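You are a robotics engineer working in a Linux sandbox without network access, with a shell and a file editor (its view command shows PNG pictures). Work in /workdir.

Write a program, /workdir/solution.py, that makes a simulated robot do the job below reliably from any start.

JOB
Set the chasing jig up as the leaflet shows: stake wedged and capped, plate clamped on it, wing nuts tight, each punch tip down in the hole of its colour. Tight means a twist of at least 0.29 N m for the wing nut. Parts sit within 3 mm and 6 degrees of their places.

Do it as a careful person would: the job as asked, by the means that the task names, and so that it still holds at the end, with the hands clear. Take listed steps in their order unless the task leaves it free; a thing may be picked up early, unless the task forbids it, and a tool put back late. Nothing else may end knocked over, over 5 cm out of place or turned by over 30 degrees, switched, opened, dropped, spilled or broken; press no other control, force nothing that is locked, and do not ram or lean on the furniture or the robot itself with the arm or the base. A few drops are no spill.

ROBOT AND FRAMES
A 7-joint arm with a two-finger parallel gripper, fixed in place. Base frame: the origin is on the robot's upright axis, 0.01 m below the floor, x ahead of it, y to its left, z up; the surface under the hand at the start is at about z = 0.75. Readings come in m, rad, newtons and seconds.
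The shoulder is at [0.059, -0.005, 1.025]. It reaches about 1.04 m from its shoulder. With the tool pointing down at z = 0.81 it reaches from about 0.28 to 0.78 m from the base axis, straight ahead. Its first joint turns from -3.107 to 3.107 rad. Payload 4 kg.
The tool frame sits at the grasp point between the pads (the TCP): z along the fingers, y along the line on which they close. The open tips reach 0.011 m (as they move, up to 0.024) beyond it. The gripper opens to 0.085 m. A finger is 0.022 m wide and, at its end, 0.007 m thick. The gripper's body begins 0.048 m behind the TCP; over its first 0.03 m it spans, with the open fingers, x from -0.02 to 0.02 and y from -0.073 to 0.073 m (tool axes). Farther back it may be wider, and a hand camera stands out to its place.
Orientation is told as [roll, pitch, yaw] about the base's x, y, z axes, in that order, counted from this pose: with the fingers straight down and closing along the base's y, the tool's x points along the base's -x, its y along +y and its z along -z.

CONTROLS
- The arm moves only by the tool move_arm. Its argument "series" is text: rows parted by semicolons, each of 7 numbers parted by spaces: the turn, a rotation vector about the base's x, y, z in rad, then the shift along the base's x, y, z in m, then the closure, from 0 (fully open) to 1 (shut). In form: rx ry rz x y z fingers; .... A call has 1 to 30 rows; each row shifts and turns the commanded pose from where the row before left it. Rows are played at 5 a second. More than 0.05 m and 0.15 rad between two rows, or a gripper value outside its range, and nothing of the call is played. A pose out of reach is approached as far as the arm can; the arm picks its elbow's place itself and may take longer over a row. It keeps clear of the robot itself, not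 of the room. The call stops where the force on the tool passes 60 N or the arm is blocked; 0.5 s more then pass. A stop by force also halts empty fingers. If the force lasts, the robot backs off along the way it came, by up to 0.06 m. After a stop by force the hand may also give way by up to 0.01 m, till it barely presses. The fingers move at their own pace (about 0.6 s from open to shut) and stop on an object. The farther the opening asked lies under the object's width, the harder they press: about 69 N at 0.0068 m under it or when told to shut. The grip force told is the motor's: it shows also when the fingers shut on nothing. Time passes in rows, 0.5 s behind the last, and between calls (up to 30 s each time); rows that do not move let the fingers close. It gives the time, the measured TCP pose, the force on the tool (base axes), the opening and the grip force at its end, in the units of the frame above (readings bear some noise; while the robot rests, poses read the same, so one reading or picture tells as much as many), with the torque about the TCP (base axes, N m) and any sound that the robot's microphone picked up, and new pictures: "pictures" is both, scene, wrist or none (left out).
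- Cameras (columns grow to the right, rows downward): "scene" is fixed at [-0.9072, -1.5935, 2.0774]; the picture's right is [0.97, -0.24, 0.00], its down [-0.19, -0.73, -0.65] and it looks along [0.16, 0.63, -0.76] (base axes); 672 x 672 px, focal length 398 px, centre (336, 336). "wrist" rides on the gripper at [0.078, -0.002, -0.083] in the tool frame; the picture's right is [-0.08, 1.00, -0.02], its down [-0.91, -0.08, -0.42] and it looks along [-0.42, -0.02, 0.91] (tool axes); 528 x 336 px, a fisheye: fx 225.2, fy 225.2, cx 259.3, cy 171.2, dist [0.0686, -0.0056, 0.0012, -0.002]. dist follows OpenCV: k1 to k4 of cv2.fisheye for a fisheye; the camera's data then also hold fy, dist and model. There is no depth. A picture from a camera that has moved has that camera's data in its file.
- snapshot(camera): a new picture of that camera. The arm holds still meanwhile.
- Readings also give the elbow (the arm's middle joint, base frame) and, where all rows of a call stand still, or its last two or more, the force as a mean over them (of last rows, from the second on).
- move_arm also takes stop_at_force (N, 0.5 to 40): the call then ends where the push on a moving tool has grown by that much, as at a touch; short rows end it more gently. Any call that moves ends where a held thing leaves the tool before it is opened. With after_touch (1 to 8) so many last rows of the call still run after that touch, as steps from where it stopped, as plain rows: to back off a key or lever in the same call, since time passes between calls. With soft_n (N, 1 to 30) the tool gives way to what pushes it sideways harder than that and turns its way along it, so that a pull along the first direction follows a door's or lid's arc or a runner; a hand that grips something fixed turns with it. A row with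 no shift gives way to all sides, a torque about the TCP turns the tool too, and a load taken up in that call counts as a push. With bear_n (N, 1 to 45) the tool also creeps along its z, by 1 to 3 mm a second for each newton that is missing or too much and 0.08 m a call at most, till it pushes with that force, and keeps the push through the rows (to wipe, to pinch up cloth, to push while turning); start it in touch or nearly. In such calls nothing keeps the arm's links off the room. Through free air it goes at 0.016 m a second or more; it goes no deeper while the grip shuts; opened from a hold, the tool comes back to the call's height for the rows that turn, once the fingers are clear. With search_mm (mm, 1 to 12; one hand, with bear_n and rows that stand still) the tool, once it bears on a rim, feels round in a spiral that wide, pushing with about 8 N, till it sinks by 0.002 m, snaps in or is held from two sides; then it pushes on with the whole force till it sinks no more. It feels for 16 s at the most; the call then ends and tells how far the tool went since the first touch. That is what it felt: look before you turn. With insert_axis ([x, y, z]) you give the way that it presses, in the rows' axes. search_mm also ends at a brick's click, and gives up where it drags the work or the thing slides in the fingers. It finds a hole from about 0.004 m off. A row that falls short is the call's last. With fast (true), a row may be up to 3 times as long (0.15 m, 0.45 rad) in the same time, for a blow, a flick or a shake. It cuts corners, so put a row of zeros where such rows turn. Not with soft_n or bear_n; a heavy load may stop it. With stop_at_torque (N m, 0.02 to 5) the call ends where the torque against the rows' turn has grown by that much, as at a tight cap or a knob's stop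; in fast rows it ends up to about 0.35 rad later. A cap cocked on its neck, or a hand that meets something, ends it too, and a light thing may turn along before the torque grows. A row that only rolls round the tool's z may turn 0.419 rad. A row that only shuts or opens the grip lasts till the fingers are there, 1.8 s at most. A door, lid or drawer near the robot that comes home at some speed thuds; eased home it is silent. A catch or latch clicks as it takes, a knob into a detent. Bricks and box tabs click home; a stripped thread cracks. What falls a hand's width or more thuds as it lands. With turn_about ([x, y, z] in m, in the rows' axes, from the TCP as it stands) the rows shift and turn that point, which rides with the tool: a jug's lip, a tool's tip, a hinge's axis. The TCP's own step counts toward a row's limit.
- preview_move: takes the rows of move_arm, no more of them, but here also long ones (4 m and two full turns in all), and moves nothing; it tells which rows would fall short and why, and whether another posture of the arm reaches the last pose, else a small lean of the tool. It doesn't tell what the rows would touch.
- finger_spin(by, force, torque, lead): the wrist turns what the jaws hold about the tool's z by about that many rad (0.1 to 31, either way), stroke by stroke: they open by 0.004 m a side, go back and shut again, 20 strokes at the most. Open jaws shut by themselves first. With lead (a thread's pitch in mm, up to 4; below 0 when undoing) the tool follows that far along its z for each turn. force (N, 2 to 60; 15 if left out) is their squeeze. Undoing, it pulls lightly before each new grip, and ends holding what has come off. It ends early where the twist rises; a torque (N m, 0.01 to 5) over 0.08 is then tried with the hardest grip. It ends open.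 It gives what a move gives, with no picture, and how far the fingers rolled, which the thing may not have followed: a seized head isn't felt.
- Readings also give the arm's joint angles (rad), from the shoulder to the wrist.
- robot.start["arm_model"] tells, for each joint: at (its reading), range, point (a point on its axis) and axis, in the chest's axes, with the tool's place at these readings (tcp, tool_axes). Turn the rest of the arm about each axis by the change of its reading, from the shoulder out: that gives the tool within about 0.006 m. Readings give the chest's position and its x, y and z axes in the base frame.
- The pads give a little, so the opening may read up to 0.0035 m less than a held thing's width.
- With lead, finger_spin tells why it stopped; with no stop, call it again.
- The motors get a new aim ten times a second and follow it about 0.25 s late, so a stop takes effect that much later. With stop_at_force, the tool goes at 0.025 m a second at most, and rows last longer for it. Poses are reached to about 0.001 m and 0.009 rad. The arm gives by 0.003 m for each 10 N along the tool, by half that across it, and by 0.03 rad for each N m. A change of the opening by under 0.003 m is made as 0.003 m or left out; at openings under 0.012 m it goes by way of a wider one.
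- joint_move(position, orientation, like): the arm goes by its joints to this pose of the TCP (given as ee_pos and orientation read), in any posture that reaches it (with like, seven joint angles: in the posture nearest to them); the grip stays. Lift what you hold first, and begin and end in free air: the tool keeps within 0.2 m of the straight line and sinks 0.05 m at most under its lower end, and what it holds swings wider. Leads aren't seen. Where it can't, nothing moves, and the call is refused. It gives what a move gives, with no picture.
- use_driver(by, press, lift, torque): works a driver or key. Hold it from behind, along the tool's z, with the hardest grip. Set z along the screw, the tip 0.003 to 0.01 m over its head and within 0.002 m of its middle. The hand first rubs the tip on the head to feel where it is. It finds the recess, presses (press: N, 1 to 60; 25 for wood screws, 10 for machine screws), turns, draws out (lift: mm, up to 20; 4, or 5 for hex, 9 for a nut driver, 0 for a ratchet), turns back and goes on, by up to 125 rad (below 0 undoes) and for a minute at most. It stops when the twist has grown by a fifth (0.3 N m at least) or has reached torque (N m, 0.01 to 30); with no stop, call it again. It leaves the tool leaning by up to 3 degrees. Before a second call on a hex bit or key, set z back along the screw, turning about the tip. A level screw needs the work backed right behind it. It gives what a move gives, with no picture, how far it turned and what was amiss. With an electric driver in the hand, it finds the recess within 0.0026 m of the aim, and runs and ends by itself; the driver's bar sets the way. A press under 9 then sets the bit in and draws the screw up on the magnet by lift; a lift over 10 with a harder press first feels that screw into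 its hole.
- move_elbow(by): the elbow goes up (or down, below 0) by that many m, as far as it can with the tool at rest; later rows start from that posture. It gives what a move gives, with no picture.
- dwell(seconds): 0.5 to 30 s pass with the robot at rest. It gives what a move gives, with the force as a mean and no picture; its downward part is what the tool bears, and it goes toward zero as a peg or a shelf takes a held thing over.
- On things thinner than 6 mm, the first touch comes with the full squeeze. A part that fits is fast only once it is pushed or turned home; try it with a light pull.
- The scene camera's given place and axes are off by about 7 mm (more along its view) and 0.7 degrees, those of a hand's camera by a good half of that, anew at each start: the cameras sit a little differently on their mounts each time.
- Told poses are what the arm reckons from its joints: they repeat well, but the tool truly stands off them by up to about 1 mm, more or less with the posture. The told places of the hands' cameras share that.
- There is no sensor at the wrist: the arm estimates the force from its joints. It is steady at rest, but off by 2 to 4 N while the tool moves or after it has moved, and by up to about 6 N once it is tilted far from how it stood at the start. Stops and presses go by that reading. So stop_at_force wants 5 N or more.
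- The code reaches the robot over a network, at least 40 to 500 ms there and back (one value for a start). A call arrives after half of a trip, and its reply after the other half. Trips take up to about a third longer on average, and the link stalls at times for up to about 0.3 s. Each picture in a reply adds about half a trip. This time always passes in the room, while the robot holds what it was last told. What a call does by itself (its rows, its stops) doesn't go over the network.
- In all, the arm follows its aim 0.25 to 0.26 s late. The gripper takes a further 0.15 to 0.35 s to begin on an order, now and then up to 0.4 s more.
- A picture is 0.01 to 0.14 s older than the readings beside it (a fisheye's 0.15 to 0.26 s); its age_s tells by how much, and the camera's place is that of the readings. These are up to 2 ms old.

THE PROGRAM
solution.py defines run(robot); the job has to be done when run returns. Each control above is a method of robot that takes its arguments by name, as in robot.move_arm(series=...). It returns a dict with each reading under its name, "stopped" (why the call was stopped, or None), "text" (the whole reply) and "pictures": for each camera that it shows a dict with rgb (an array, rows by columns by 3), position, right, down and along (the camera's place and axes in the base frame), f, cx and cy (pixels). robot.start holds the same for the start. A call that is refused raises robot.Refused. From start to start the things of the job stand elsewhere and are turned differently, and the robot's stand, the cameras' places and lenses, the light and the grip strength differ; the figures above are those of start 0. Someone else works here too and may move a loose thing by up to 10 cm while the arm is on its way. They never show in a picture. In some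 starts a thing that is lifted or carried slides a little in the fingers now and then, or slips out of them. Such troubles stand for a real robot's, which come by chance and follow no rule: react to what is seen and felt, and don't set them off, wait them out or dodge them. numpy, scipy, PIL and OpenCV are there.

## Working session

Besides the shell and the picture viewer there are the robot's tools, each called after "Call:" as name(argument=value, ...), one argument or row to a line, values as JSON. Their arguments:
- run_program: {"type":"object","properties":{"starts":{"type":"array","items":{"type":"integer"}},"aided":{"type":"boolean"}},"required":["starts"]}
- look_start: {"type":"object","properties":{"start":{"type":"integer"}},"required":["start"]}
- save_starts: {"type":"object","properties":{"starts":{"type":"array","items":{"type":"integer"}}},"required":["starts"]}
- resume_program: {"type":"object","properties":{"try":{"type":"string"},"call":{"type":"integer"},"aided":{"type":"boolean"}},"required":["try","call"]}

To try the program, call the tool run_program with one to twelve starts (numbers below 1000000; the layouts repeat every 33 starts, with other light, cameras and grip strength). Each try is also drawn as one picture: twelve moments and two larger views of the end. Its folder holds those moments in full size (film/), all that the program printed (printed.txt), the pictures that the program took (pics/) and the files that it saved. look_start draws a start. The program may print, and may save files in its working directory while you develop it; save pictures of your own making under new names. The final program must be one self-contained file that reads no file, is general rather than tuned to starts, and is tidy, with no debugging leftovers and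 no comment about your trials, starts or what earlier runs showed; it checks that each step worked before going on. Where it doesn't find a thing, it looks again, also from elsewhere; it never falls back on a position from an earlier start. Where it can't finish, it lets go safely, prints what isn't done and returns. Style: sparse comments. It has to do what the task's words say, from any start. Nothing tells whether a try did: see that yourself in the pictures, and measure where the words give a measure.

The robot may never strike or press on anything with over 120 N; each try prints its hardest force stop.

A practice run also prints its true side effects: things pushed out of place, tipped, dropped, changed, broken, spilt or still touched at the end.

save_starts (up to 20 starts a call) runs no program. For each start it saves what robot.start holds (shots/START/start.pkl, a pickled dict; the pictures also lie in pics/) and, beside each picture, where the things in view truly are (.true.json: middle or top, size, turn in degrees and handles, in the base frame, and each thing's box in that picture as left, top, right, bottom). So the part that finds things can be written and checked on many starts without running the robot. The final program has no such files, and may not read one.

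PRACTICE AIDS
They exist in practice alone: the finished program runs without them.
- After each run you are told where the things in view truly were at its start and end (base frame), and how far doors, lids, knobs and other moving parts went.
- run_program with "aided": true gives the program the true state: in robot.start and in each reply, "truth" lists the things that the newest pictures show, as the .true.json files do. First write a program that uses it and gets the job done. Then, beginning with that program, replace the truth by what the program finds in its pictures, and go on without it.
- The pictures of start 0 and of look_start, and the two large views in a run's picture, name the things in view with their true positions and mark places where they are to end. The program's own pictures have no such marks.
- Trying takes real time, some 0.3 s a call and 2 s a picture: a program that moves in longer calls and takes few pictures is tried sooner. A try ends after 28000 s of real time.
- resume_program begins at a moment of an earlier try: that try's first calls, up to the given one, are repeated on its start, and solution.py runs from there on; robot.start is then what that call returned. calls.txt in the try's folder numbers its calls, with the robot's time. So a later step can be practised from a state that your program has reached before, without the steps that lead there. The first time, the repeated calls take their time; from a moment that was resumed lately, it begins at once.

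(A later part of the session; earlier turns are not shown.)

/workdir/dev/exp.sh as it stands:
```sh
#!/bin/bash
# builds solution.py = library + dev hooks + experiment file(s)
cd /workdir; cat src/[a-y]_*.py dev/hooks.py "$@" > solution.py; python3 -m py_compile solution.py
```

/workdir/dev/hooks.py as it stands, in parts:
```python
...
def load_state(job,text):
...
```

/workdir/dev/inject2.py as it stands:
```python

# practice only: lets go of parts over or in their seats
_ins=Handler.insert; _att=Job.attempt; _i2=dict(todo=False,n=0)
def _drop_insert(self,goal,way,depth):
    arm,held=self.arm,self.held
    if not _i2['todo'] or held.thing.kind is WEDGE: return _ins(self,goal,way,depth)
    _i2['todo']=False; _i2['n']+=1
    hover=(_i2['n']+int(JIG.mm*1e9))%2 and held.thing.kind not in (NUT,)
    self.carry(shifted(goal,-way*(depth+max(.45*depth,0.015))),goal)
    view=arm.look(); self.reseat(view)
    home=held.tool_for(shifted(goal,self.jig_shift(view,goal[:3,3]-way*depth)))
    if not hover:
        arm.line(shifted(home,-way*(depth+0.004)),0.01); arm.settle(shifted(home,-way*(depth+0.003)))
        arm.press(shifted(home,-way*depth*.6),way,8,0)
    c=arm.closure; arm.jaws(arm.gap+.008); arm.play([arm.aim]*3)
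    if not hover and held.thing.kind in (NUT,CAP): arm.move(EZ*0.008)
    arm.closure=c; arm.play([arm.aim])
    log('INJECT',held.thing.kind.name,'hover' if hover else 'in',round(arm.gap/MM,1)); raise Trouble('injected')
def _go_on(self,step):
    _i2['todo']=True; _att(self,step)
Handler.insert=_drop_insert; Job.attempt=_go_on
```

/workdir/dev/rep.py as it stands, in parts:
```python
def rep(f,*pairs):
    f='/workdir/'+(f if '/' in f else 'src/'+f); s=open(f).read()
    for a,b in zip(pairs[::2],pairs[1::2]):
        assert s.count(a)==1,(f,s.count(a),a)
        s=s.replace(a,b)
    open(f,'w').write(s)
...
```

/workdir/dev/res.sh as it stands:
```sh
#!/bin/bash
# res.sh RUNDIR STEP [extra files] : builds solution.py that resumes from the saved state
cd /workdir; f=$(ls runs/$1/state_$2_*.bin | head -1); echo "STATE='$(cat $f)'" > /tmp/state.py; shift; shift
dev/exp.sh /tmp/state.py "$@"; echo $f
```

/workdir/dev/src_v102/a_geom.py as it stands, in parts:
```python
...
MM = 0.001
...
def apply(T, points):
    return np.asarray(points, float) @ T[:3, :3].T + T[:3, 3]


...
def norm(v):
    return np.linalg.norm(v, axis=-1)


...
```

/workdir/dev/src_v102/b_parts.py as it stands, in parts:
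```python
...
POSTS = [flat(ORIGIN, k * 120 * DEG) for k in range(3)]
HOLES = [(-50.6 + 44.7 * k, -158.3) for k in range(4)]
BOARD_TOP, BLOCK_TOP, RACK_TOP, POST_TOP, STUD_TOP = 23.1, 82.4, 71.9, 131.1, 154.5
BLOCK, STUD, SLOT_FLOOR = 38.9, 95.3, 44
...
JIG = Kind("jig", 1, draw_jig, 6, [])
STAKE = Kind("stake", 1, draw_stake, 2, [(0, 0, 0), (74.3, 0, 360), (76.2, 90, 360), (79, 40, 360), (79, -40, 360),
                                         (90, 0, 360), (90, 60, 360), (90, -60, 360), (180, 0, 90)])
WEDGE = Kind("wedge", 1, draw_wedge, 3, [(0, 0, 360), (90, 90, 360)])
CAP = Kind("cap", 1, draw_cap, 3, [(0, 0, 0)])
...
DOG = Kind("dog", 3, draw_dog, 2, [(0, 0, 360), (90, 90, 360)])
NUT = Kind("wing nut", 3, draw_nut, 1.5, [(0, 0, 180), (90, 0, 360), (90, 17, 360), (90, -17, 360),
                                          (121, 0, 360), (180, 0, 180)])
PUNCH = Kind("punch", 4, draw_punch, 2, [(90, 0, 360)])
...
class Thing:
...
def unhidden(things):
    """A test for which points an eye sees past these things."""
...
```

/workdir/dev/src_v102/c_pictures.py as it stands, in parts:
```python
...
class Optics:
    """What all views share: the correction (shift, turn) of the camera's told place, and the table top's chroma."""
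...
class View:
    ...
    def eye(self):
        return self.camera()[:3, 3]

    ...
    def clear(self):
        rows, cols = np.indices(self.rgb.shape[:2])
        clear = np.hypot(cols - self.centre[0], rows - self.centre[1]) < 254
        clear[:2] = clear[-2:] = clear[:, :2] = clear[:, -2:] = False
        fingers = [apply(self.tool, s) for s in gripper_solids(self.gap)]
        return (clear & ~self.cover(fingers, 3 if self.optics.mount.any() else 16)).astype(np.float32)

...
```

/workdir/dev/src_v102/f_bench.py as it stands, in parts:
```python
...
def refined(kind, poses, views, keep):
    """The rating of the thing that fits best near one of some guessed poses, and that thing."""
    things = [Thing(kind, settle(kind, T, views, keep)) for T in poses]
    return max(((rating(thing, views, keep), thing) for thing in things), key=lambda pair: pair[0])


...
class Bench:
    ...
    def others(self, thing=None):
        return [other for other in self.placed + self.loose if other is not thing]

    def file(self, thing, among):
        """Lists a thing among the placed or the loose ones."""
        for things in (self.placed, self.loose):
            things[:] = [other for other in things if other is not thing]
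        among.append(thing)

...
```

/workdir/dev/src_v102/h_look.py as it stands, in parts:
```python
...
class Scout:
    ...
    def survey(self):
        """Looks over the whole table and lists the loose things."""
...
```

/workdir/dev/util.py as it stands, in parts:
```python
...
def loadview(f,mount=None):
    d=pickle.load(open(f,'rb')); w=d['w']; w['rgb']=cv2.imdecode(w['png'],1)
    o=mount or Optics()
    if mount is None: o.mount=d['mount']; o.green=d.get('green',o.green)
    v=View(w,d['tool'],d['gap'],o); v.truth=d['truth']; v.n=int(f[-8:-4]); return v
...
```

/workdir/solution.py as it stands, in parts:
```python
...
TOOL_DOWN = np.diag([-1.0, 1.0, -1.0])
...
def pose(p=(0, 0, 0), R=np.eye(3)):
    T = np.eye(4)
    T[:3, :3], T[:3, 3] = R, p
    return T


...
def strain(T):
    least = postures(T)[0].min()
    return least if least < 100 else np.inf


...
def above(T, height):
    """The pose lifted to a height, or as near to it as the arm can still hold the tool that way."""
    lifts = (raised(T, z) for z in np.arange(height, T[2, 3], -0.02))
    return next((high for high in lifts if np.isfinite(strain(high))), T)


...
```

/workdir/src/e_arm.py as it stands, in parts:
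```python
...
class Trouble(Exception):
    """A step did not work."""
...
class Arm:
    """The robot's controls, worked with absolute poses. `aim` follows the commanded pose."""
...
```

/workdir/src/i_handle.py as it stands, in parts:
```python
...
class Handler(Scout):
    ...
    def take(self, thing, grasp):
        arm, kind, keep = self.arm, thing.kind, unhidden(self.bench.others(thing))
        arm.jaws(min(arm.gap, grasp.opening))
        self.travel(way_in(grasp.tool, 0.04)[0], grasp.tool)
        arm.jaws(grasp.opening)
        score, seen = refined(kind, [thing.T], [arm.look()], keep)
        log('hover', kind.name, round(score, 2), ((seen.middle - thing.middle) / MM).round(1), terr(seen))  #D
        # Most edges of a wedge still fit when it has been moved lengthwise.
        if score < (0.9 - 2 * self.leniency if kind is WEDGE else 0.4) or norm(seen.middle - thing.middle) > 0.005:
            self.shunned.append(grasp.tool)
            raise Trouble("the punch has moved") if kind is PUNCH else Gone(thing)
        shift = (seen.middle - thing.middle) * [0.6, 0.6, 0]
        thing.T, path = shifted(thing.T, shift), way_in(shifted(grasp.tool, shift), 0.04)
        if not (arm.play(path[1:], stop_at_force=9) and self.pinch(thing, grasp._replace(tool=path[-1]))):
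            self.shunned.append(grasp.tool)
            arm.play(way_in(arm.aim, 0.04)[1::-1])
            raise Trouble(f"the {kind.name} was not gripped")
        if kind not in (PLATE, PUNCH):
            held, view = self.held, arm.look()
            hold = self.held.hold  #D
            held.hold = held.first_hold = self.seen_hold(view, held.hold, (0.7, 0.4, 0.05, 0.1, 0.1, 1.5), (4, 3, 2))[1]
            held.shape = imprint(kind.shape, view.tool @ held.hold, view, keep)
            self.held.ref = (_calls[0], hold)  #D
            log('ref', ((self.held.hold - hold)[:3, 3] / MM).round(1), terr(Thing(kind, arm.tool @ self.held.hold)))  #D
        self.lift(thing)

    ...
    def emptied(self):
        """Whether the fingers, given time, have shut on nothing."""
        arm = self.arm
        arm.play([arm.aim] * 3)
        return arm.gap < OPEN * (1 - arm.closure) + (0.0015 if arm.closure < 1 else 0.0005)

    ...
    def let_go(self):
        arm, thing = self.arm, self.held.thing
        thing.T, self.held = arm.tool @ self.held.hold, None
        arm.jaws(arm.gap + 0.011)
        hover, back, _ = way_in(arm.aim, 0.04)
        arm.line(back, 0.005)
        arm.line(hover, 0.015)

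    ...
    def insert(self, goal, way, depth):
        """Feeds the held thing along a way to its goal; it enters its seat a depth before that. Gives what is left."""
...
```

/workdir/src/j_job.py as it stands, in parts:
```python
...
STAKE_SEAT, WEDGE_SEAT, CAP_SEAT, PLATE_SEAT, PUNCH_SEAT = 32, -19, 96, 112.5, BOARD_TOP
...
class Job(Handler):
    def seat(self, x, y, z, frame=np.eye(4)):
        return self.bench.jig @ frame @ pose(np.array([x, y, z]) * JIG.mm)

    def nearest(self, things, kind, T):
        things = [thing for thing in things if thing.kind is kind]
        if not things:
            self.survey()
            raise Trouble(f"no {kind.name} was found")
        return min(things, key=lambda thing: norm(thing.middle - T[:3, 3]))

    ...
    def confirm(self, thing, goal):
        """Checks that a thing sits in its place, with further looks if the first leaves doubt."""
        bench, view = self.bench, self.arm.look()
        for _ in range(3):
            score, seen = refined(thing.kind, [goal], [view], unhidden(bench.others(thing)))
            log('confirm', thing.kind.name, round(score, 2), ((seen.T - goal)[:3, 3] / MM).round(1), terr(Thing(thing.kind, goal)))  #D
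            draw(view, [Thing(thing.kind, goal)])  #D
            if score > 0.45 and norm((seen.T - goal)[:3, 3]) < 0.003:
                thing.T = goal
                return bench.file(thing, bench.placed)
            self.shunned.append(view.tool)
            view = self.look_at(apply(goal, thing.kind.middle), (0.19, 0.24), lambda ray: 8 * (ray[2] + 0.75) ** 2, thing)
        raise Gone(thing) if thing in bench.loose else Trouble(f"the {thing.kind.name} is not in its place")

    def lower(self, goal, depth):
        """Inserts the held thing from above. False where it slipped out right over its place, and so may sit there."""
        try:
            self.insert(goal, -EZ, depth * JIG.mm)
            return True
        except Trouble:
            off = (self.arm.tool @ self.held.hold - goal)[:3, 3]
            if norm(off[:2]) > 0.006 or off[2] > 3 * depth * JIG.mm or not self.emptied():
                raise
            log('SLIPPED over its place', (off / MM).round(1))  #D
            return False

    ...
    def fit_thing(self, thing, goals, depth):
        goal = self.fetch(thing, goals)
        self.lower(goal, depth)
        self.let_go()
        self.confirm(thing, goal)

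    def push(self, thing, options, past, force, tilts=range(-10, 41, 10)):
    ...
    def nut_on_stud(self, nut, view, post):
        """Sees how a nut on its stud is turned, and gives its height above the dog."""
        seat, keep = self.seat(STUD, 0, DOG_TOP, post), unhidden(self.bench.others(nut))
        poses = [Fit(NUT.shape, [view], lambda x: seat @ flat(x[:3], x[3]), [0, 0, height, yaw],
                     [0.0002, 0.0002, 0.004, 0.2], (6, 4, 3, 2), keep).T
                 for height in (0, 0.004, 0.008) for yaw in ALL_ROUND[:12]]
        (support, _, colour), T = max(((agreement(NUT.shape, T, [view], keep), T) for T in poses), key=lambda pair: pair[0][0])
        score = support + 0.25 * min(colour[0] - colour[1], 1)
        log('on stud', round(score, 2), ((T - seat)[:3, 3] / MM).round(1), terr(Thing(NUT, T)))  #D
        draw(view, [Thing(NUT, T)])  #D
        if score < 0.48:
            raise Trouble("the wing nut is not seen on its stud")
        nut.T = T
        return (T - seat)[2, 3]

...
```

```bash
cd /workdir && cat dev/util.py | head -60
```

```text
import sys,glob,pickle,functools,time,json
for f in sorted(glob.glob('/workdir/src/[a-y]_*.py')): exec(compile(open(f).read(),f,'exec'))
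np.set_printoptions(precision=4,suppress=True,linewidth=160)
def tool_of(d): return pose(d['ee_pos'],Rotation.from_euler('xyz',d['orientation']).as_matrix()@TOOL_DOWN)
def told(w):
    u,_,vt=np.linalg.svd(np.array([w['right'],w['down'],w['along']]).T); return pose(w['position'],u@vt)
def oldview(f,start,mount,gap=0.085):
    st=pickle.load(open(f'/workdir/shots/{start}/start.pkl','rb'))
    X=inv(told(st['pictures']['wrist']))@tool_of(st)
    w=pickle.load(open(f,'rb'))['pictures']['wrist']
    return View(w,told(w)@X,gap,mount)
def overlay(v,items,z=2,crop=None,mask=False,gain=1):
    im=np.clip(v.rgb*gain,0,255).astype(np.uint8)
    x0=y0=0
    if crop is not None:
        c,h=crop; c=v.project(c); x0=int(np.clip(c[0]-h,0,528-2*h)); y0=int(np.clip(c[1]-h,0,336-2*h)); im=im[y0:y0+2*h,x0:x0+2*h]
    im=cv2.resize(im,None,fx=z,fy=z,interpolation=cv2.INTER_CUBIC)
    for sh,T,s in items:
        i,_=sh.visible(apply(inv(T),v.eye)/s)
        for u in v.project(apply(T,sh.points[i]*s)):
            cv2.circle(im,tuple(np.round(((u-[x0,y0]+.5)*z-.5)*8).astype(int)),7,(0,255,255),-1,cv2.LINE_AA,3)
    if mask:
        cs,_=cv2.findContours((v.clear>0).astype(np.uint8),cv2.RETR_LIST,cv2.CHAIN_APPROX_NONE)
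        cv2.polylines(im,[((c-[x0,y0]+.5)*z).astype(np.int32) for c in cs],True,(255,0,255))
    return np.ascontiguousarray(im[::-1,::-1])
def sheet(ims,cols,name='m',labels=None):
    ims=[np.ascontiguousarray(i) for i in ims]
    if labels:
        for i,l in zip(ims,labels): cv2.putText(i,str(l),(3,13),0,0.45,(255,255,0),1)
    while len(ims)%cols: ims.append(ims[0]*0)
    cv2.imwrite(f'/workdir/pics/{name}.png',np.vstack([np.hstack(ims[i:i+cols]) for i in range(0,len(ims),cols)])[:,:,::-1])
def loadview(f,mount=None):
    d=pickle.load(open(f,'rb')); w=d['w']; w['rgb']=cv2.imdecode(w['png'],1)
    o=mount or Optics()
    if mount is None: o.mount=d['mount']; o.green=d.get('green',o.green)
    v=View(w,d['tool'],d['gap'],o); v.truth=d['truth']; v.n=int(f[-8:-4]); return v
def lastrun(k=1): return sorted(glob.glob('/workdir/runs/*'),key=lambda s:int(s.split('/')[-1].split('_')[0]))[-k]
def rundir(n):
    n=str(n).split('_'); return glob.glob('/workdir/runs/%03d_start%s'%(int(n[0]),n[1] if len(n)>1 else '*'))[0]
def ortho(v,T,half,px=400,grid=5,gain=1):
    g=(np.arange(px)-px/2+.5)/px*2*half
    X,Y=np.meshgrid(g,-g); P=apply(T,np.stack([X,Y,0*X],-1)*MM)
    im=np.clip(cv2.remap(v.rgb,v.project(P).astype(np.float32),None,cv2.INTER_CUBIC)*gain,0,255).astype(np.uint8)
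    if grid:
      for x in np.arange(-(half//grid)*grid,half,grid):
        for y in np.arange(-(half//grid)*grid,half,grid):
            cv2.circle(im,(int(px/2+x*px/2/half),int(px/2-y*px/2/half)),2 if x==0 or y==0 else 1,(255,0,255) if x==0 or y==0 else (0,255,255),-1)
    return im
def alltruth(V,start=None):
    T={}
    L=[t for v in V for t in v.truth or []]
    if start is not None and start<33:
        for c in ('scene','wrist'): L+=json.load(open(f'/workdir/shots/{start}/pics/000_{c}.true.json'))['things']
    for t in L: T[(t['name'],round(t['centre'][0],2),round(t['centre'][1],2))]=t
    return list(T.values())
def survey_run(r):
    mount=Optics(); V=[loadview(f,mount) for f in sorted(glob.glob(rundir(r)+'/v*.pkl'))]; JIG.resize(1)
    F=max([Fit(JIG.shape,[V[0]],sized_pose,g,[.02,.02,.003,.1,.1],[8,6,4,3]) for g in jig_guesses(V[0],.745)],key=lambda f:f.quality)
    F=Fit(JIG.shape,V,sized_pose,np.r_[F.x,np.zeros(6)],[.01,.01,.02,.05,.05]+[.004]*3+[.007]*3,[10,8,6,4,3,2,2],calibrate=True)
    mount.mount=F.x[5:]
```

```bash
cd /workdir && cat > /tmp/t.py <<'E'
exec(open('/workdir/dev/util.py').read())
import os,re; os.chdir('/tmp'); exec(open('/workdir/dev/hooks.py').read())
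out=[]
def log(*a): out.append(a[1])
def draw(*a): pass
for r in sorted(glob.glob('/workdir/runs/109_*'))+sorted(glob.glob('/workdir/runs/108_*'))+sorted(glob.glob('/workdir/runs/091_*'))[:6]:
    if not os.path.exists(r+'/log.txt'): continue
    N=[int(n) for n in re.findall(r'\[(\d+)\] confirm dog',open(r+'/log.txt').read())]
    S=glob.glob(r+'/state_11_*.bin')
    if not S or len(N)!=3: continue
    job=Job.__new__(Job); job.arm=Arm.__new__(Arm); job.arm.optics=Optics(); load_state(job,open(S[0]).read())
    for n,post in zip(N,POSTS):
        with contextlib.suppress(Trouble): job.nut_on_stud(Thing(NUT,np.eye(4)),loadview(r+'/v%04d.pkl'%n),post)
    print(r[-13:],out); out.clear()
E
python3 /tmp/t.py; cat runs/0[89]*/log.txt runs/10*/log.txt 2>/dev/null | grep "on stud" | awk '{print $4}' | sort -n | awk '{a[NR]=$1} END{print NR; for(i=1;i<=15;i++) printf a[i]" "; print a[int(NR/2)]}'
```

```text
109_start3119 [np.float64(0.31), np.float64(0.12), np.float64(0.18)]
109_start3121 [np.float64(0.22), np.float64(0.3), np.float64(0.1)]
109_start3124 [np.float64(0.17), np.float64(0.11), np.float64(0.21)]
109_start3128 [np.float64(0.27), np.float64(0.19), np.float64(0.21)]
091_start3095 [np.float64(0.28), np.float64(0.13), np.float64(0.19)]
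091_start3096 [np.float64(0.24), np.float64(0.22), np.float64(0.13)]
091_start3097 [np.float64(0.15), np.float64(0.22), np.float64(0.28)]
091_start3098 [np.float64(0.11), np.float64(0.22), np.float64(0.14)]
091_start3099 [np.float64(0.32), np.float64(0.31), np.float64(0.13)]
091_start3100 [np.float64(0.24), np.float64(0.17), np.float64(0.15)]
126
0.48 0.52 0.54 0.62 0.62 0.64 0.66 0.67 0.67 0.69 0.69 0.69 0.7 0.7 0.71 0.8
```

```bash
cd /workdir && cat > /tmp/t.py <<'E'
exec(open('/workdir/dev/util.py').read())
import os,re; os.chdir('/tmp'); exec(open('/workdir/dev/hooks.py').read())
out=[]
def log(*a): out.append(float(a[1]))
def draw(*a): pass
R=collections.defaultdict(list)
for r in sorted(glob.glob('/workdir/runs/109_*'))+sorted(glob.glob('/workdir/runs/091_*'))[:8]:
    if not os.path.exists(r+'/log.txt'): continue
    L=open(r+'/log.txt').read()
    def views(p): return [loadview(r+'/v%04d.pkl'%int(n)) for n in re.findall(r'\[(\d+)\] '+p,L)]
    def state(i):
        job=Job.__new__(Job); job.arm=Arm.__new__(Arm); job.arm.optics=Optics(); load_state(job,open(glob.glob(r+'/state_%02d_*.bin'%i)[0]).read()); return job
    def test(job,kind,goal,V):
        for v in V:
            s,t=refined(kind,[goal],[v],unhidden(job.bench.placed)); R[kind.name].append((round(float(s),2),round(float(norm(t.middle-apply(goal,kind.middle))/MM),1)))
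    job=state(2); test(job,STAKE,job.seat(0,0,STAKE_SEAT),[loadview(f,job.arm.optics) for f in sorted(glob.glob(r+'/v*.pkl'))[1:8:2]])
    job=state(5); test(job,CAP,job.seat(0,0,CAP_SEAT),views('confirm stake')+views('confirm wedge'))
    job=state(8); V=views('plate at')[-1:]
    for p in POSTS: test(job,DOG,job.seat(STUD,0,POST_TOP,p),V)
    for h in HOLES[:2]: test(job,PUNCH,job.seat(*h,PUNCH_SEAT),V)
for k,v in R.items(): print(k,len(v),sorted(v)[::-1][:8])
E
python3 /tmp/t.py; for k in stake cap dog punch; do cat runs/0[89]*/log.txt runs/10[0-8]*/log.txt 2>/dev/null | grep "confirm $k" | awk '{print $4}' | sort -n | awk -v k=$k '{a[NR]=$1} END{printf k" "NR": "; for(i=1;i<=10;i++) printf a[i]" "; print "median",a[int(NR/2)]}'; done
```

```text
stake 48 [(0.1, 3.8), (0.02, 3.1), (0.02, 2.7), (0.0, 3.4), (-0.02, 1.0), (-0.03, 3.0), (-0.06, 1.0), (-0.07, 3.6)]
cap 24 [(0.32, 3.3), (0.08, 4.3), (0.06, 1.4), (0.02, 1.6), (0.01, 0.9), (0.01, 0.5), (-0.01, 1.4), (-0.03, 0.8)]
dog 36 [(-0.03, 0.6), (-0.06, 3.1), (-0.09, 2.2), (-0.14, 2.0), (-0.14, 0.8), (-0.15, 3.4), (-0.16, 4.1), (-0.16, 1.5)]
punch 24 [(0.25, 6.0), (0.21, 3.8), (0.15, 1.9), (0.14, 1.1), (0.13, 1.5), (0.13, 1.4), (0.13, 0.3), (0.12, 2.3)]
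stake 16: 0.5 0.6 0.62 0.67 0.67 0.68 0.74 0.75 0.76 0.79 median 0.75
cap 13: 0.79 0.8 0.82 0.82 0.82 0.82 0.82 0.83 0.85 0.85 median 0.82
dog 38: 0.49 0.57 0.63 0.63 0.64 0.65 0.66 0.68 0.68 0.69 median 0.74
punch 54: 0.13 0.14 0.21 0.22 0.26 0.29 0.38 0.44 0.44 0.46 median 0.66
```

```bash
cd /workdir && python3 - <<'E'
import sys; sys.path.insert(0,'dev')
from rep import rep
rep('j_job.py','''            off = (self.arm.tool @ self.held.hold - goal)[:3, 3]
            if norm(off[:2]) > 0.006 or off[2] > 3 * depth * JIG.mm or not self.emptied():
                raise
            log('SLIPPED over its place', (off / MM).round(1))  #D
''','''            if norm((self.arm.tool @ self.held.hold - goal)[:2, 3]) > 0.012 or not self.emptied():
                raise
            log('SLIPPED over its place')  #D
''','if score > 0.45 and norm((seen.T - goal)[:3, 3]) < 0.003:','if score > 0.45 and norm(apply(seen.T - goal, thing.kind.middle)) < 0.003:',
'''        self.lower(goal, depth)
        self.let_go()
        self.confirm(thing, goal)
''','''        guided = self.lower(goal, depth)
        self.let_go()
        self.confirm(thing, goal)
        if thing.kind is PUNCH and not guided:
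            self.bench.file(thing, self.bench.loose)
            raise Trouble("the punch fell into its hole and may lean")
''','if score < 0.48:','if score < 0.44:')
E
ls runs/*/log.txt | wc -l; for f in runs/*/log.txt; do grep -q INJECT $f || grep -B2 "DROPPED" $f | grep -v "TROUBLE\|^--" | awk '/DROPPED/{print $3, "<-", p} {p=$2" "$3}'; done | sort | uniq -c | sort -k2
```

```text
231
      8 dog <- no way
      1 dog <- ref [
      1 dog <- ref [-0.3
      1 dog <- ref [0.4
      3 plate <- no way
      1 punch <- gripped punch
      3 punch <- no way
      7 stake <- no way
      1 stake <- ref [
      1 wedge <- no way
      1 wedge <- ref [-0.1
     27 wing <- no way
      1 wing <- ref [
      1 wing <- ref [-0.1
      1 wing <- ref [-0.3
      1 wing <- ref [-1.
```

```bash
cd /workdir && dev/res.sh 109_start3121 11 dev/inject2.py; ls runs/109_start3119/state_17*
```

```text
runs/109_start3121/state_11_266.bin
runs/109_start3119/state_17_783.bin
```

```bash
cd /workdir && grep -c REFUSED runs/109_start3121/trace.txt runs/109_start3119/trace.txt
```

```text
runs/109_start3121/trace.txt:0
runs/109_start3119/trace.txt:0
```

Call:
resume_program(
  try="109_start3121",
  call=266,
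  aided=true,
)

```text
start 3121: the program ran to its end; ended at 2423 s after 908 calls; force stops 0; side effects: none; picture: runs/110_start3121/film.png
truly, at the start (base frame, m): round steel stake middle [0.674, 0.299, 0.789], turned 32.0 degrees; pale wedge middle [0.353, 0.658, 0.76], turned -40.0 degrees; leather cap middle [0.237, 0.702, 0.759], turned 24.0 degrees; fish scale plate middle [0.392, 0.469, 0.759], turned -36.0 degrees; clamp dog middle [0.724, -0.058, 0.755], turned -163.0 degrees; clamp dog middle [0.679, 0.033, 0.755], turned -71.0 degrees; clamp dog middle [0.469, -0.032, 0.755], turned -25.0 degrees; red banded punch middle [0.61, -0.162, 0.806], turned -128.0 degrees; yellow banded punch middle [0.587, -0.075, 0.806], turned 128.0 degrees; green banded punch middle [0.575, -0.031, 0.806], turned 41.0 degrees; blue banded punch middle [0.598, -0.118, 0.806], turned -157.0 degrees; wing nut middle [0.372, 0.064, 0.758], turned 100.0 degrees; wing nut middle [0.511, -0.232, 0.758], turned 12.0 degrees; wing nut middle [0.741, -0.209, 0.758], turned -146.0 degrees
truly, at the end (base frame, m): fish scale plate middle [0.48, 0.228, 0.878], turned -42.0 degrees; clamp dog middle [0.446, 0.136, 0.893], turned -108.0 degrees; clamp dog middle [0.576, 0.247, 0.893], turned 11.0 degrees; clamp dog middle [0.415, 0.305, 0.893], turned 131.0 degrees; red banded punch middle [0.458, 0.055, 0.825], turned -117.0 degrees; yellow banded punch middle [0.505, 0.063, 0.825], turned -174.0 degrees; green banded punch middle [0.551, 0.072, 0.825], turned 58.0 degrees; blue banded punch middle [0.596, 0.082, 0.825], turned -125.0 degrees; wing nut middle [0.578, 0.247, 0.909], turned -83.0 degrees; wing nut middle [0.415, 0.306, 0.909],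 turned 112.0 degrees; wing nut middle [0.446, 0.135, 0.909], turned 73.0 degrees; punch stand middle [0.592, -0.096, 0.776], turned -75.0 degrees
Wing nut tightened with 0.66 N m.
Wing nut tightened with 0.67 N m.
Wing nut tightened with 0.74 N m.
Stopped because no punch was found. Not done: rack punch 4, check the clamped plate.
```

```bash
cd /workdir && sed -n '/rack punch 1/,$p' runs/110_start3121/log.txt | grep -v "jig shift\|reseat\|plan " | cut -c1-170 | head -90
```

```text
[520] ===== 17 rack punch 1 t 1493.3 cpu 34
[529] punch 0.9 [0. 0. 0. 0.] rest 9/0 3 | err [-1.4  2.7 -0.5] yaw 19.7 tilt 0 red
[533] hover punch 0.56 [0.2 1.  0. ] | err [-1.2  3.7 -0.5] yaw 12.5 tilt 0 red
[535] gripped punch 1.1 87.6 lean 10
[543]    SLID | err [ 0.8 -1.2  1.5] yaw 20.7 tilt 9 red
[549] INJECT punch in 0.0
[550] SLIPPED over its place
[553] confirm punch 0.57 [ 1.9  1.8 -0. ] | err [ 0.1 -0.3 -1.2] yaw -0.6 tilt 3 red
[553] TROUBLE the punch fell into its hole and may lean
[555] punch 0.96 [0. 0. 0. 0.] rest 0/0 1 | err [ 1.5  1.7 -1.2] yaw 18.9 tilt 3 red
[560] hover punch 0.29 [ 0.5 -0.1  0. ] | err [ 2.   1.6 -1.2] yaw 17.4 tilt 3 red
[560] TROUBLE the punch has moved
[563] punch 0.94 [0. 0. 0. 0.] rest 0/0 1 | err [ 1.5  1.7 -1.2] yaw 18.5 tilt 3 red
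[568] hover punch 0.48 [ 1.  -0.2 -0. ] | err [ 2.5  1.5 -1.2] yaw 20.1 tilt 3 red
[570] gripped punch 0.7 87.8 lean 0
[581] pressed -0.1 [ 0.6  0.1 -0.1] [-3.4  1.5 -0.2]
[584] confirm punch 0.52 [ 0.2 -0.7  0. ] | err [ 0.1 -0.3 -1.2] yaw 22.4 tilt 0 red
[584] ===== 18 rack punch 2 t 1601.0 cpu 38
[588] punch 0.95 [0. 0. 0. 0.] rest 0/0 1 | err [ 0.4 -0.2 -0.2] yaw -37.6 tilt 0 yel
[593] hover punch 0.85 [-0.5  0.6  0. ] | err [-0.1  0.5 -0.2] yaw -41.0 tilt 0 yel
[595] gripped punch 0.7 87.8 lean 0
[606] INJECT punch hover 0.0
[607] SLIPPED over its place
[610] confirm punch 0.41 [-1.3 -2.3  0. ] | err [ 0.6  0.3 -1.2] yaw 28.4 tilt 5 yel
[614] confirm punch 0.76 [-1.1 -2.1  0. ] | err [ 0.6  0.3 -1.2] yaw 28.4 tilt 5 yel
[614] TROUBLE the punch fell into its hole and may lean
[621] punch 0.84 [0. 0. 0. 0.] rest 0/0 3 | err [-0.2 -2.1 -1.2] yaw -11.4 tilt 5 yel
[626] hover punch 0.67 [-0.8 -0.1  0. ] | err [-1.1 -2.2 -1.2] yaw -11.3 tilt 5 yel
[628] gripped punch 1.1 87.8 lean 0
[639] pressed 0.2 [ 0.3 -1.   0.2] [-3.2  0.4  2.5]
[642] confirm punch 0.75 [-0.2 -0.4  0. ] | err [-0.4  0.3 -1.2] yaw -10.6 tilt 0 yel
[642] ===== 19 rack punch 3 t 1697.8 cpu 42
[646] punch 1.01 [0. 0. 0. 0.] rest 0/0 1 | err [-0.5 -0.5 -0.2] yaw -42.5 tilt 0 gre
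[650] hover punch 0.66 [0.3 0.  0. ] | err [-0.2 -0.4 -0.2] yaw -43.5 tilt 0 gre
[652] gripped punch 1.1 88.0 lean 0
[666] INJECT punch in 0.0
[667] SLIPPED over its place
[670] confirm punch 0.93 [-0.3  0.2  0. ] | err [ 0.1 -0.2 -1.2] yaw 39.4 tilt 0 gre
[670] TROUBLE the punch fell into its hole and may lean
[672] punch 0.95 [0. 0. 0. 0.] rest 0/0 1 | err [-0.6  0.3 -1.2] yaw 28.5 tilt 0 gre
[677] hover punch 0.56 [ 0.3 -0.5  0. ] | err [-0.3 -0.2 -1.2] yaw 28.1 tilt 0 gre
[679] gripped punch 1.1 88.3 lean 0
[690] pressed 0.3 [ 0.2 -0.3  0.3] [-2.2 -1.5  1.9]
[693] confirm punch 0.6 [-0.6  0.3  0. ] | err [ 0.1 -0.2 -1.2] yaw 27.4 tilt 0 gre
[693] ===== 20 rack punch 4 t 1767.7 cpu 45
[697] punch 1.0 [0. 0. 0. 0.] rest 0/0 1 | err [ 0.4 -0.6 -0.2] yaw -22.1 tilt 0 blu
[701] hover punch 0.55 [0.4 0.2 0. ] | err [ 0.8 -0.3 -0.2] yaw -24.4 tilt 0 blu
[703] gripped punch 1.1 87.5 lean 0
[713] INJECT punch hover 0.0
[714] SLIPPED over its place
[717] confirm punch 0.33 [-0.2  2.  -0. ] | err [ 1.7 -1.6 -1.2] yaw -29.6 tilt 6 blu
[721] confirm punch 0.71 [-1.5  2.8  0. ] | err [ 1.7 -1.6 -1.2] yaw -29.6 tilt 6 blu
[724] confirm punch 0.81 [-1.5 -2.6 -0. ] | err [ 1.7 -1.6 -1.2] yaw -29.6 tilt 6 blu
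[724] TROUBLE the punch fell into its hole and may lean
[728] punch 0.97 [0. 0. 0. 0.] rest 0/0 1 | err [-1.1  1.6 -1.2] yaw 32.5 tilt 6 blu
[733] hover punch 0.38 [-0.7 -0.2  0. ] | err [-1.8  1.4 -1.2] yaw 33.1 tilt 6 blu
[733] TROUBLE the punch has moved
[736] punch 0.92 [0. 0. 0. 0.] rest 0/0 1 | err [-1.8  2.2 -1.2] yaw 35.2 tilt 6 blu
[741] hover punch 0.31 [0.1 0.  0. ] | err [-1.7  2.3 -1.2] yaw 34.5 tilt 6 blu
[741] TROUBLE the punch has moved
[758] stock [('punch stand', np.float64(1.26)), ('punch', None), ('punch', None), ('punch', None), ('punch', None), ('keeper', np.float64(1.2))]
[775] stock [('keeper', np.float64(1.26)), ('punch stand', np.float64(1.17)), ('punch', None), ('punch', None), ('punch', None), ('punch', None)]
[775] TROUBLE no punch was found
[794] band look None
[794] stock [('keeper', np.float64(1.27)), ('punch stand', np.float64(1.2)), ('punch', None), ('punch', None), ('punch', None), ('punch', None)]
[794] TROUBLE no punch was found
[814] band look None
[814] stock [('punch stand', np.float64(1.2)), ('punch', None), ('punch', None), ('punch', None), ('punch', None), ('keeper', np.float64(1.17))]
[814] TROUBLE no punch was found
[832] stock [('punch stand', np.float64(1.22)), ('punch', None), ('punch', None), ('punch', None), ('punch', None), ('keeper', np.float64(1.21))]
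[850] stock [('punch stand', np.float64(1.25)), ('punch', None), ('punch', None), ('punch', None), ('punch', None), ('keeper', np.float64(1.24))]
[850] TROUBLE no punch was found
[867] stock [('punch stand', np.float64(1.33)), ('punch', None), ('punch', None), ('punch', None), ('punch', None), ('keeper', np.float64(1.25))]
[867] TROUBLE no punch was found
[886] stock [('punch stand', np.float64(1.24)), ('punch', None), ('punch', None), ('punch', None), ('punch', None), ('keeper', np.float64(1.24))]
[886] TROUBLE no punch was found
[905] stock [('punch stand', np.float64(1.27)), ('punch', None), ('punch', None), ('punch', None), ('punch', None), ('keeper', np.float64(1.22))]
[905] TROUBLE no punch was found
[905] Traceback (most recent call last):
  File "solution.py", line 2069, in punch
    punch = self.nearest([thing for thing in self.bench.loose if thing.hole == hole], PUNCH, goals[0])
  File "solution.py", line 1857, in nearest
    raise Trouble(f"no {kind.name} was found")
<run_path>.Trouble: no punch was found

[906] ===== end t 2420.0
[908] END stake | err [ 0.5  0.2 -0.9] yaw -0.6 tilt 0 
[908] END wedge | err [-0.3  0.6 -0.7] yaw -0.6 tilt 1 
[908] END cap 
[908] END plate | err [0.8 0.1 0.3] yaw -37.6 tilt 0 
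```

```bash
cd /workdir && python3 - <<'E'
import sys; sys.path.insert(0,'dev')
from rep import rep
rep('j_job.py','''            self.bench.file(thing, self.bench.loose)
            raise Trouble("the punch fell''','''            raise Trouble("the punch fell''',
'punch = self.nearest([thing for thing in self.bench.loose if thing.hole == hole]','punch = self.nearest([thing for thing in self.bench.others() if thing.hole == hole]')
rep('i_handle.py','if score < (0.9 - 2 * self.leniency if kind is WEDGE else 0.4) or','if score < (0.9 if kind is WEDGE else 0.4) - 2 * self.leniency or',
'''            raise Trouble(f"the {kind.name} was not gripped")
''','''            raise Trouble(f"the {kind.name} was not gripped")
        self.bench.file(thing, self.bench.loose)
''')
E
dev/res.sh 109_start3119 17 dev/inject2.py
```

```text
runs/109_start3119/state_17_783.bin
```

Call:
resume_program(
  try="109_start3119",
  call=783,
  aided=true,
)

```text
start 3119: the program ran to its end; ended at 2176 s after 237 calls; force stops 0; side effects: none; picture: runs/111_start3119/film.png
truly, at the start (base frame, m): round steel stake middle [0.151, 0.777, 0.78], turned -31.0 degrees; pale wedge middle [-0.046, 0.715, 0.75], turned -95.0 degrees; leather cap middle [0.041, 0.798, 0.749], turned -140.0 degrees; fish scale plate middle [0.096, 0.569, 0.749], turned -16.0 degrees; clamp dog middle [0.739, 0.196, 0.745], turned 3.0 degrees; clamp dog middle [0.167, 0.396, 0.745], turned -21.0 degrees; clamp dog middle [0.429, 0.239, 0.745], turned -101.0 degrees; red banded punch middle [0.513, 0.332, 0.797], turned 168.0 degrees; yellow banded punch middle [0.638, 0.275, 0.797], turned 126.0 degrees; green banded punch middle [0.555, 0.313, 0.797], turned -59.0 degrees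; blue banded punch middle [0.596, 0.294, 0.797], turned -61.0 degrees; wing nut middle [0.496, 0.212, 0.748], turned 143.0 degrees; wing nut middle [0.375, 0.253, 0.748], turned -151.0 degrees; stake keeper middle [0.212, 0.674, 0.76], turned -37.0 degrees
truly, at the end (base frame, m): pale wedge middle [0.3, 0.45, 0.797], turned -37.0 degrees; fish scale plate middle [0.311, 0.466, 0.87], turned -38.0 degrees; clamp dog middle [0.35, 0.373, 0.885], turned -68.0 degrees; clamp dog middle [0.372, 0.547, 0.885], turned 52.0 degrees; clamp dog middle [0.211, 0.479, 0.885], turned 170.0 degrees; red banded punch middle [0.413, 0.321, 0.815], turned -166.0 degrees; yellow banded punch middle [0.444, 0.358, 0.815], turned -178.0 degrees; green banded punch middle [0.471, 0.398, 0.815], turned -44.0 degrees; blue banded punch middle [0.501, 0.435, 0.815], turned -43.0 degrees; wing nut middle [0.373, 0.548, 0.902], turned -22.0 degrees; wing nut middle [0.351, 0.372, 0.902], turned -23.0 degrees; wing nut middle [0.21, 0.479, 0.902], turned -11.0 degrees; stake keeper middle [0.212, 0.674, 0.76], turned -37.0 degrees; leaflet middle [0.535, 0.751, 0.876], turned -39.0 degrees; punch stand middle [0.575, 0.304, 0.766], turned -25.0 degrees
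The chasing jig is set up.
```

```bash
cd /workdir && grep -E "INJECT|TROUBLE|hover|confirm|END punch" runs/111_start3119/log.txt | cut -c1-140
```

```text
[10] hover punch 0.74 [0.4 0.9 0. ] | err [ 0.2  0.8 -0.3] yaw 13.7 tilt 0 red
[27] INJECT punch in 0.0
[31] confirm punch 0.59 [-3.4  0.4 -0. ] | err [ 1.8 -0.1  0. ] yaw -0.2 tilt 4 red
[35] confirm punch 0.87 [-2.7  1.2  0. ] | err [ 1.8 -0.1  0. ] yaw -0.2 tilt 4 red
[35] TROUBLE the punch fell into its hole and may lean
[43] hover punch 0.16 [-1.1  0.5  0. ] | err [-2.7  0.6  0. ] yaw -7.5 tilt 4 red
[43] TROUBLE the punch has moved
[49] hover punch 0.35 [-1.2 -0.7  0. ] | err [-3.1 -0.2  0. ] yaw -7.2 tilt 4 red
[67] confirm punch 0.68 [ 0.2 -0.2  0. ] | err [ 0.8 -1.1  0. ] yaw -6.2 tilt 4 red
[76] hover punch 0.8 [-0.7 -0.6  0. ] | err [-0.5 -0.5 -0.3] yaw -33.4 tilt 0 yel
[89] INJECT punch hover 0.0
[93] confirm punch 0.28 [ 1.9 -1.1 -0. ] | err [-1.1  0.2  0. ] yaw 14.8 tilt 5 yel
[97] confirm punch 0.75 [ 2.2 -0.6  0. ] | err [-1.1  0.2  0. ] yaw 14.8 tilt 5 yel
[97] TROUBLE the punch fell into its hole and may lean
[104] hover punch 0.45 [-1.1 -0.  -0. ] | err [ 1.2 -0.6  0. ] yaw -9.4 tilt 5 yel
[120] confirm punch 0.88 [ 0.2 -0.8  0. ] | err [-1.1  0.2  0. ] yaw -9.2 tilt 0 yel
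[129] hover punch 0.66 [ 0.5 -1.1  0. ] | err [-0.8 -0.1 -0.3] yaw -35.2 tilt 0 gre
[145] INJECT punch in 0.0
[149] confirm punch 0.91 [ 0.3 -0.2  0. ] | err [-1.1 -0.5  0. ] yaw -30.2 tilt 0 gre
[149] TROUBLE the punch fell into its hole and may lean
[156] hover punch 0.58 [ 0.8 -1.1 -0. ] | err [-0.3 -0.7  0. ] yaw 35.5 tilt 0 gre
[172] confirm punch 0.65 [-1.6  0.4  0. ] | err [ 0.9 -1.5  0. ] yaw 36.8 tilt 0 gre
[181] hover punch 0.52 [ 0.5 -0.2  0. ] | err [ 0.2  0.3 -0.3] yaw -31.3 tilt 0 blu
[193] INJECT punch hover 0.0
[197] confirm punch -0.07 [-1.4  1.4  0. ] | err [ 1.  -0.2  0. ] yaw 44.8 tilt 0 blu
[201] confirm punch 1.03 [-0.3  0.5 -0. ] | err [ 1.  -0.2  0. ] yaw 44.8 tilt 0 blu
[201] TROUBLE the punch fell into its hole and may lean
[211] hover punch 0.5 [-1.1 -0.3  0. ] | err [ 0.2 -0.6  0. ] yaw 35.0 tilt 0 blu
[227] confirm punch 0.43 [-0.9 -0.1  0. ] | err [ 0.  -0.2  0. ] yaw 35.8 tilt 0 blu
[231] confirm punch 0.93 [-1.6  0.6  0. ] | err [ 0.  -0.2  0. ] yaw 35.8 tilt 0 blu
[235] confirm plate 0.96 [-0.7  0.2 -0. ] | err [0.1 0.2 0.4] yaw 0.8 tilt 0 
[237] END punch | err [ 0.8 -1.1  0. ] yaw -6.2 tilt 4 red
[237] END punch | err [-1.1  0.2  0. ] yaw -9.2 tilt 0 yel
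[237] END punch | err [ 0.9 -1.5  0. ] yaw 36.8 tilt 0 gre
[237] END punch | err [ 0.  -0.2  0. ] yaw 35.8 tilt 0 blu
```

```bash
cd /workdir && cat > /tmp/l.py <<'E'
LAST=17
_db=dev_begin
def dev_begin(job,steps):
    s=_db(job,steps); job.arm.closure=0.0; job.survey(); return s
E
dev/res.sh 109_start3119 13 /tmp/l.py
```

```text
runs/109_start3119/state_13_460.bin
```

Call:
resume_program(
  try="102_start3119",
  call=520,
)

```text
start 3119: the program ran to its end; ended at 2063 s after 322 calls; force stops 0; side effects: none; picture: runs/112_start3119/film.png
truly, at the start (base frame, m): round steel stake middle [0.151, 0.777, 0.78], turned -31.0 degrees; pale wedge middle [-0.046, 0.715, 0.75], turned -95.0 degrees; leather cap middle [0.041, 0.798, 0.749], turned -140.0 degrees; fish scale plate middle [0.096, 0.569, 0.749], turned -16.0 degrees; clamp dog middle [0.739, 0.196, 0.745], turned 3.0 degrees; clamp dog middle [0.167, 0.396, 0.745], turned -21.0 degrees; clamp dog middle [0.429, 0.239, 0.745], turned -101.0 degrees; red banded punch middle [0.513, 0.332, 0.797], turned 168.0 degrees; yellow banded punch middle [0.638, 0.275, 0.797], turned 126.0 degrees; green banded punch middle [0.555, 0.313, 0.797], turned -59.0 degrees; blue banded punch middle [0.596, 0.294, 0.797], turned -61.0 degrees; wing nut middle [0.496, 0.212, 0.748], turned 143.0 degrees; wing nut middle [0.375, 0.253, 0.748], turned -151.0 degrees; stake keeper middle [0.212, 0.674, 0.76], turned -37.0 degrees
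truly, at the end (base frame, m): pale wedge middle [0.299, 0.451, 0.797], turned -37.0 degrees; fish scale plate middle [0.311, 0.465, 0.87], turned -39.0 degrees; clamp dog middle [0.35, 0.374, 0.885], turned -67.0 degrees; clamp dog middle [0.372, 0.547, 0.885], turned 53.0 degrees; clamp dog middle [0.211, 0.479, 0.885], turned 172.0 degrees; red banded punch middle [0.513, 0.332, 0.797], turned 168.0 degrees; yellow banded punch middle [0.638, 0.275, 0.797], turned 126.0 degrees; green banded punch middle [0.555, 0.313, 0.797], turned -59.0 degrees; blue banded punch middle [0.596, 0.294, 0.797], turned -61.0 degrees; wing nut middle [0.373, 0.548, 0.902], turned -18.0 degrees; wing nut middle [0.351, 0.372, 0.902], turned -26.0 degrees; wing nut middle [0.21, 0.479, 0.902], turned -7.0 degrees; punch stand middle [0.576, 0.304, 0.766], turned -25.0 degrees; stake keeper middle [0.212, 0.674, 0.76], turned -37.0 degrees
Wing nut tightened with 0.72 N m.
Wing nut tightened with 0.83 N m.
The chasing jig is set up.
```

```bash
cd /workdir && grep -vE "stroke|twists|alike|jig shift" runs/112_start3119/log.txt | cut -c1-140 | head -70
```

```text
[16] stock [('keeper', np.float64(1.1)), ('punch stand', np.float64(1.08)), ('punch', np.int64(1)), ('punch', np.int64(3)), ('punch', np.int
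[16] ===== 13 start wing nut 2 t 1360.7 cpu 28
[20] sighted wing nut 0.04 1.03 rest 121/0 0 
[24]   slant rest 121/0 
[24] plan wing nut inf
[24]   detour laid 10.1
[29] hover wing nut 0.96 [-0.4  0.   0. ] 
[32] gripped wing nut 0.1 57.3 lean 30
[33] ref [-0.6  0.5 -0.3] 
[42] reseat wing nut 1.52 1.54 [ 0.4  0.1 -0.4] [-0.   2.1  0. ]  gap 0.1
[43] set down -0.3
[49] sighted wing nut 0.04 1.04 rest 90/-17 0 
[51]   slant rest 90/-18 
[51] plan wing nut inf
[51]   detour righted 4.93
[55] hover wing nut 1.03 [0.9 0.1 0. ] 
[58] touch -1.5 [2.6 0.6 0.8]
[59] gripped wing nut 1.4 56.9 lean 50
[60] ref [-0.1  0.2 -0.1] 
[68] reseat wing nut 1.39 1.45 [ 0.3  0.4 -0.4] [-0.1 -3.  -0. ]  gap 1.4
[69] set down 0.7
[74] sighted wing nut 0.04 0.93 rest 0/0 0 
[76]   slant rest 0/0 
[76] plan wing nut 0.09
[80] hover wing nut 1.11 [0.3 0.5 0. ] 
[82] gripped wing nut 0.1 56.4 lean 0
[83] ref [-0.2 -0.  -0. ] 
[91] reseat wing nut 1.35 1.35 [-0.3 -0.  -0.4] [ 0.  -0.6  0. ]  gap 0.1
[94] pressed -1.0 [ 0.9 -0.3 -1. ] [ 2.  -1.9  1.7]
[98] on stud 0.92 [ 0.  -0.   8.9] 
[98] ===== 14 tighten wing nut 2 t 1581.0 cpu 37
[103] on stud 0.8 [ 0.4 -0.2  9.2] 
[187] borne 0.72
[189] on stud 0.8 [ 0.  -0.   0.1] 
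[189] ===== 15 start wing nut 3 t 1769.8 cpu 39
[194] sighted wing nut 0.04 1.04 rest 90/0 0 
[196]   slant rest 90/-1 
[196] plan wing nut inf
[196]   detour righted 5.45
[201] hover wing nut 1.1 [ 0.7  0.3 -0. ] 
[203] gripped wing nut 0.1 57.0 lean 20
[204] ref [-0.3  0.3 -0.1] 
[212] reseat wing nut 1.12 1.11 [ 0.1 -0.1  0.1] [-0.  -0.8  0. ]  gap 0.1
[213] set down 0.8
[218] sighted wing nut 0.04 0.99 rest 0/0 0 
[220]   slant rest 0/0 
[220] plan wing nut 0.02
[225] hover wing nut 1.15 [-0.1  0.8  0. ] 
[227] gripped wing nut 0.1 56.6 lean 0
[228] ref [-0.5  0.1 -0. ] 
[236] reseat wing nut 1.52 1.48 [ 0.5  0.  -1.1] [-0.  -0.3 -0. ]  gap 0.1
[238] pressed -1.6 [ 0.3 -0.6 -1.6] [ 0.7 -1.1 -0.3]
[242] on stud 0.8 [ 0.1  0.1 10.1] 
[242] ===== 16 tighten wing nut 3 t 1889.9 cpu 44
[247] on stud 0.83 [-0.1  0.1  8.7] 
[319] borne 0.83
[321] on stud 0.76 [-0.  -0.   1.9] 
[322] ===== end t 2062.6
```

```bash
cd /workdir && cat dev/final.sh && dev/final.sh && cp solution.py dev/final_113.py && cp -r src dev/src_v113 && diff dev/final_102.py solution.py; python3 - <<'E'
from solution import *
T=pose([0.4428, 0.6421, 0.7806], Rotation.from_euler("xyz",[0.002, 0.352, 2.87]).as_matrix()@TOOL_DOWN)
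print(above(T,1.0)[:3,3], strain(above(T,1.0)))
E
df -h . | tail -1
```

```text
#!/bin/bash
# builds the clean solution.py
cd /workdir; cat src/[a-y]_*.py | grep -v '#D$' > solution.py; python3 -m py_compile solution.py; wc -l solution.py
2083 solution.py
787c787
<     limit, T = max(0.71, norm(wrist_of(T))), shifted(T, EZ * max(0.0, height - T[2, 3]))
---
>     limit, T = np.clip(norm(wrist_of(T)), 0.71, 0.725), shifted(T, EZ * max(0.0, height - T[2, 3]))
1174c1174,1175
<         if skew < 0.25 and np.ptp(v) < 60:
---
>         # A finger would jam between a nut's wings.
>         if skew < 0.25 and np.ptp(v) < 60 and not (thing.kind is NUT and abs(y[2]) > 0.75):
1661c1662
<         if score < (0.9 - 2 * self.leniency if kind is WEDGE else 0.4) or norm(seen.middle - thing.middle) > 0.005:
---
>         if score < (0.9 if kind is WEDGE else 0.4) - 2 * self.leniency or norm(seen.middle - thing.middle) > 0.005:
1669a1671
>         self.bench.file(thing, self.bench.loose)
1739a1742,1747
>     def emptied(self):
>         """Whether the fingers, given time, have shut on nothing."""
>         arm = self.arm
>         arm.play([arm.aim] * 3)
>         return arm.gap < OPEN * (1 - arm.closure) + (0.0015 if arm.closure < 1 else 0.0005)
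> 
1743,1744c1751
<         arm.play([arm.aim] * 3)
<         if arm.gap < OPEN * (1 - arm.closure) + (0.0015 if arm.closure < 1 else 0.0005):
---
>         if self.emptied():
1842c1849
<             if score > 0.45 and norm((seen.T - goal)[:3, 3]) < 0.003:
---
>             if score > 0.45 and norm(apply(seen.T - goal, thing.kind.middle)) < 0.003:
1847c1854,1864
<         raise Trouble(f"the {thing.kind.name} is not in its place")
---
>         raise Gone(thing) if thing in bench.loose else Trouble(f"the {thing.kind.name} is not in its place")
> 
>     def lower(self, goal, depth):
>         """Inserts the held thing from above. False where it slipped out right over its place, and so may sit there."""
>         try:
>             self.insert(goal, -EZ, depth * JIG.mm)
>             return True
>         except Trouble:
>             if norm((self.arm.tool @ self.held.hold - goal)[:2, 3]) > 0.012 or not self.emptied():
>                 raise
>             return False
1854c1871
<         self.insert(goal, -EZ, depth * JIG.mm)
---
>         guided = self.lower(goal, depth)
1856a1874,1875
>         if thing.kind is PUNCH and not guided:
>             raise Trouble("the punch fell into its hole and may lean")
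1953c1972
<         if score < 0.48:
---
>         if score < 0.44:
1962,1963c1981,1982
<         self.insert(min(goals, key=lambda T: abs(posture(self.held.tool_for(T))[6] - 1.5)), -EZ, 4 * JIG.mm)
<         self.arm.twist(-np.pi, bear_n=4, stop_at_torque=0.5)
---
>         if self.lower(min(goals, key=lambda T: abs(posture(self.held.tool_for(T))[6] - 1.5)), 4):
>             self.arm.twist(-np.pi, bear_n=4, stop_at_torque=0.5)
2004c2023
<         punch = self.nearest([thing for thing in self.bench.loose if thing.hole == hole], PUNCH, goals[0])
---
>         punch = self.nearest([thing for thing in self.bench.others() if thing.hole == hole], PUNCH, goals[0])
[0.42245977 0.59336217 1.        ] 0.8100444924091579
/dev/vda        252G   21G   61G  26% /
```

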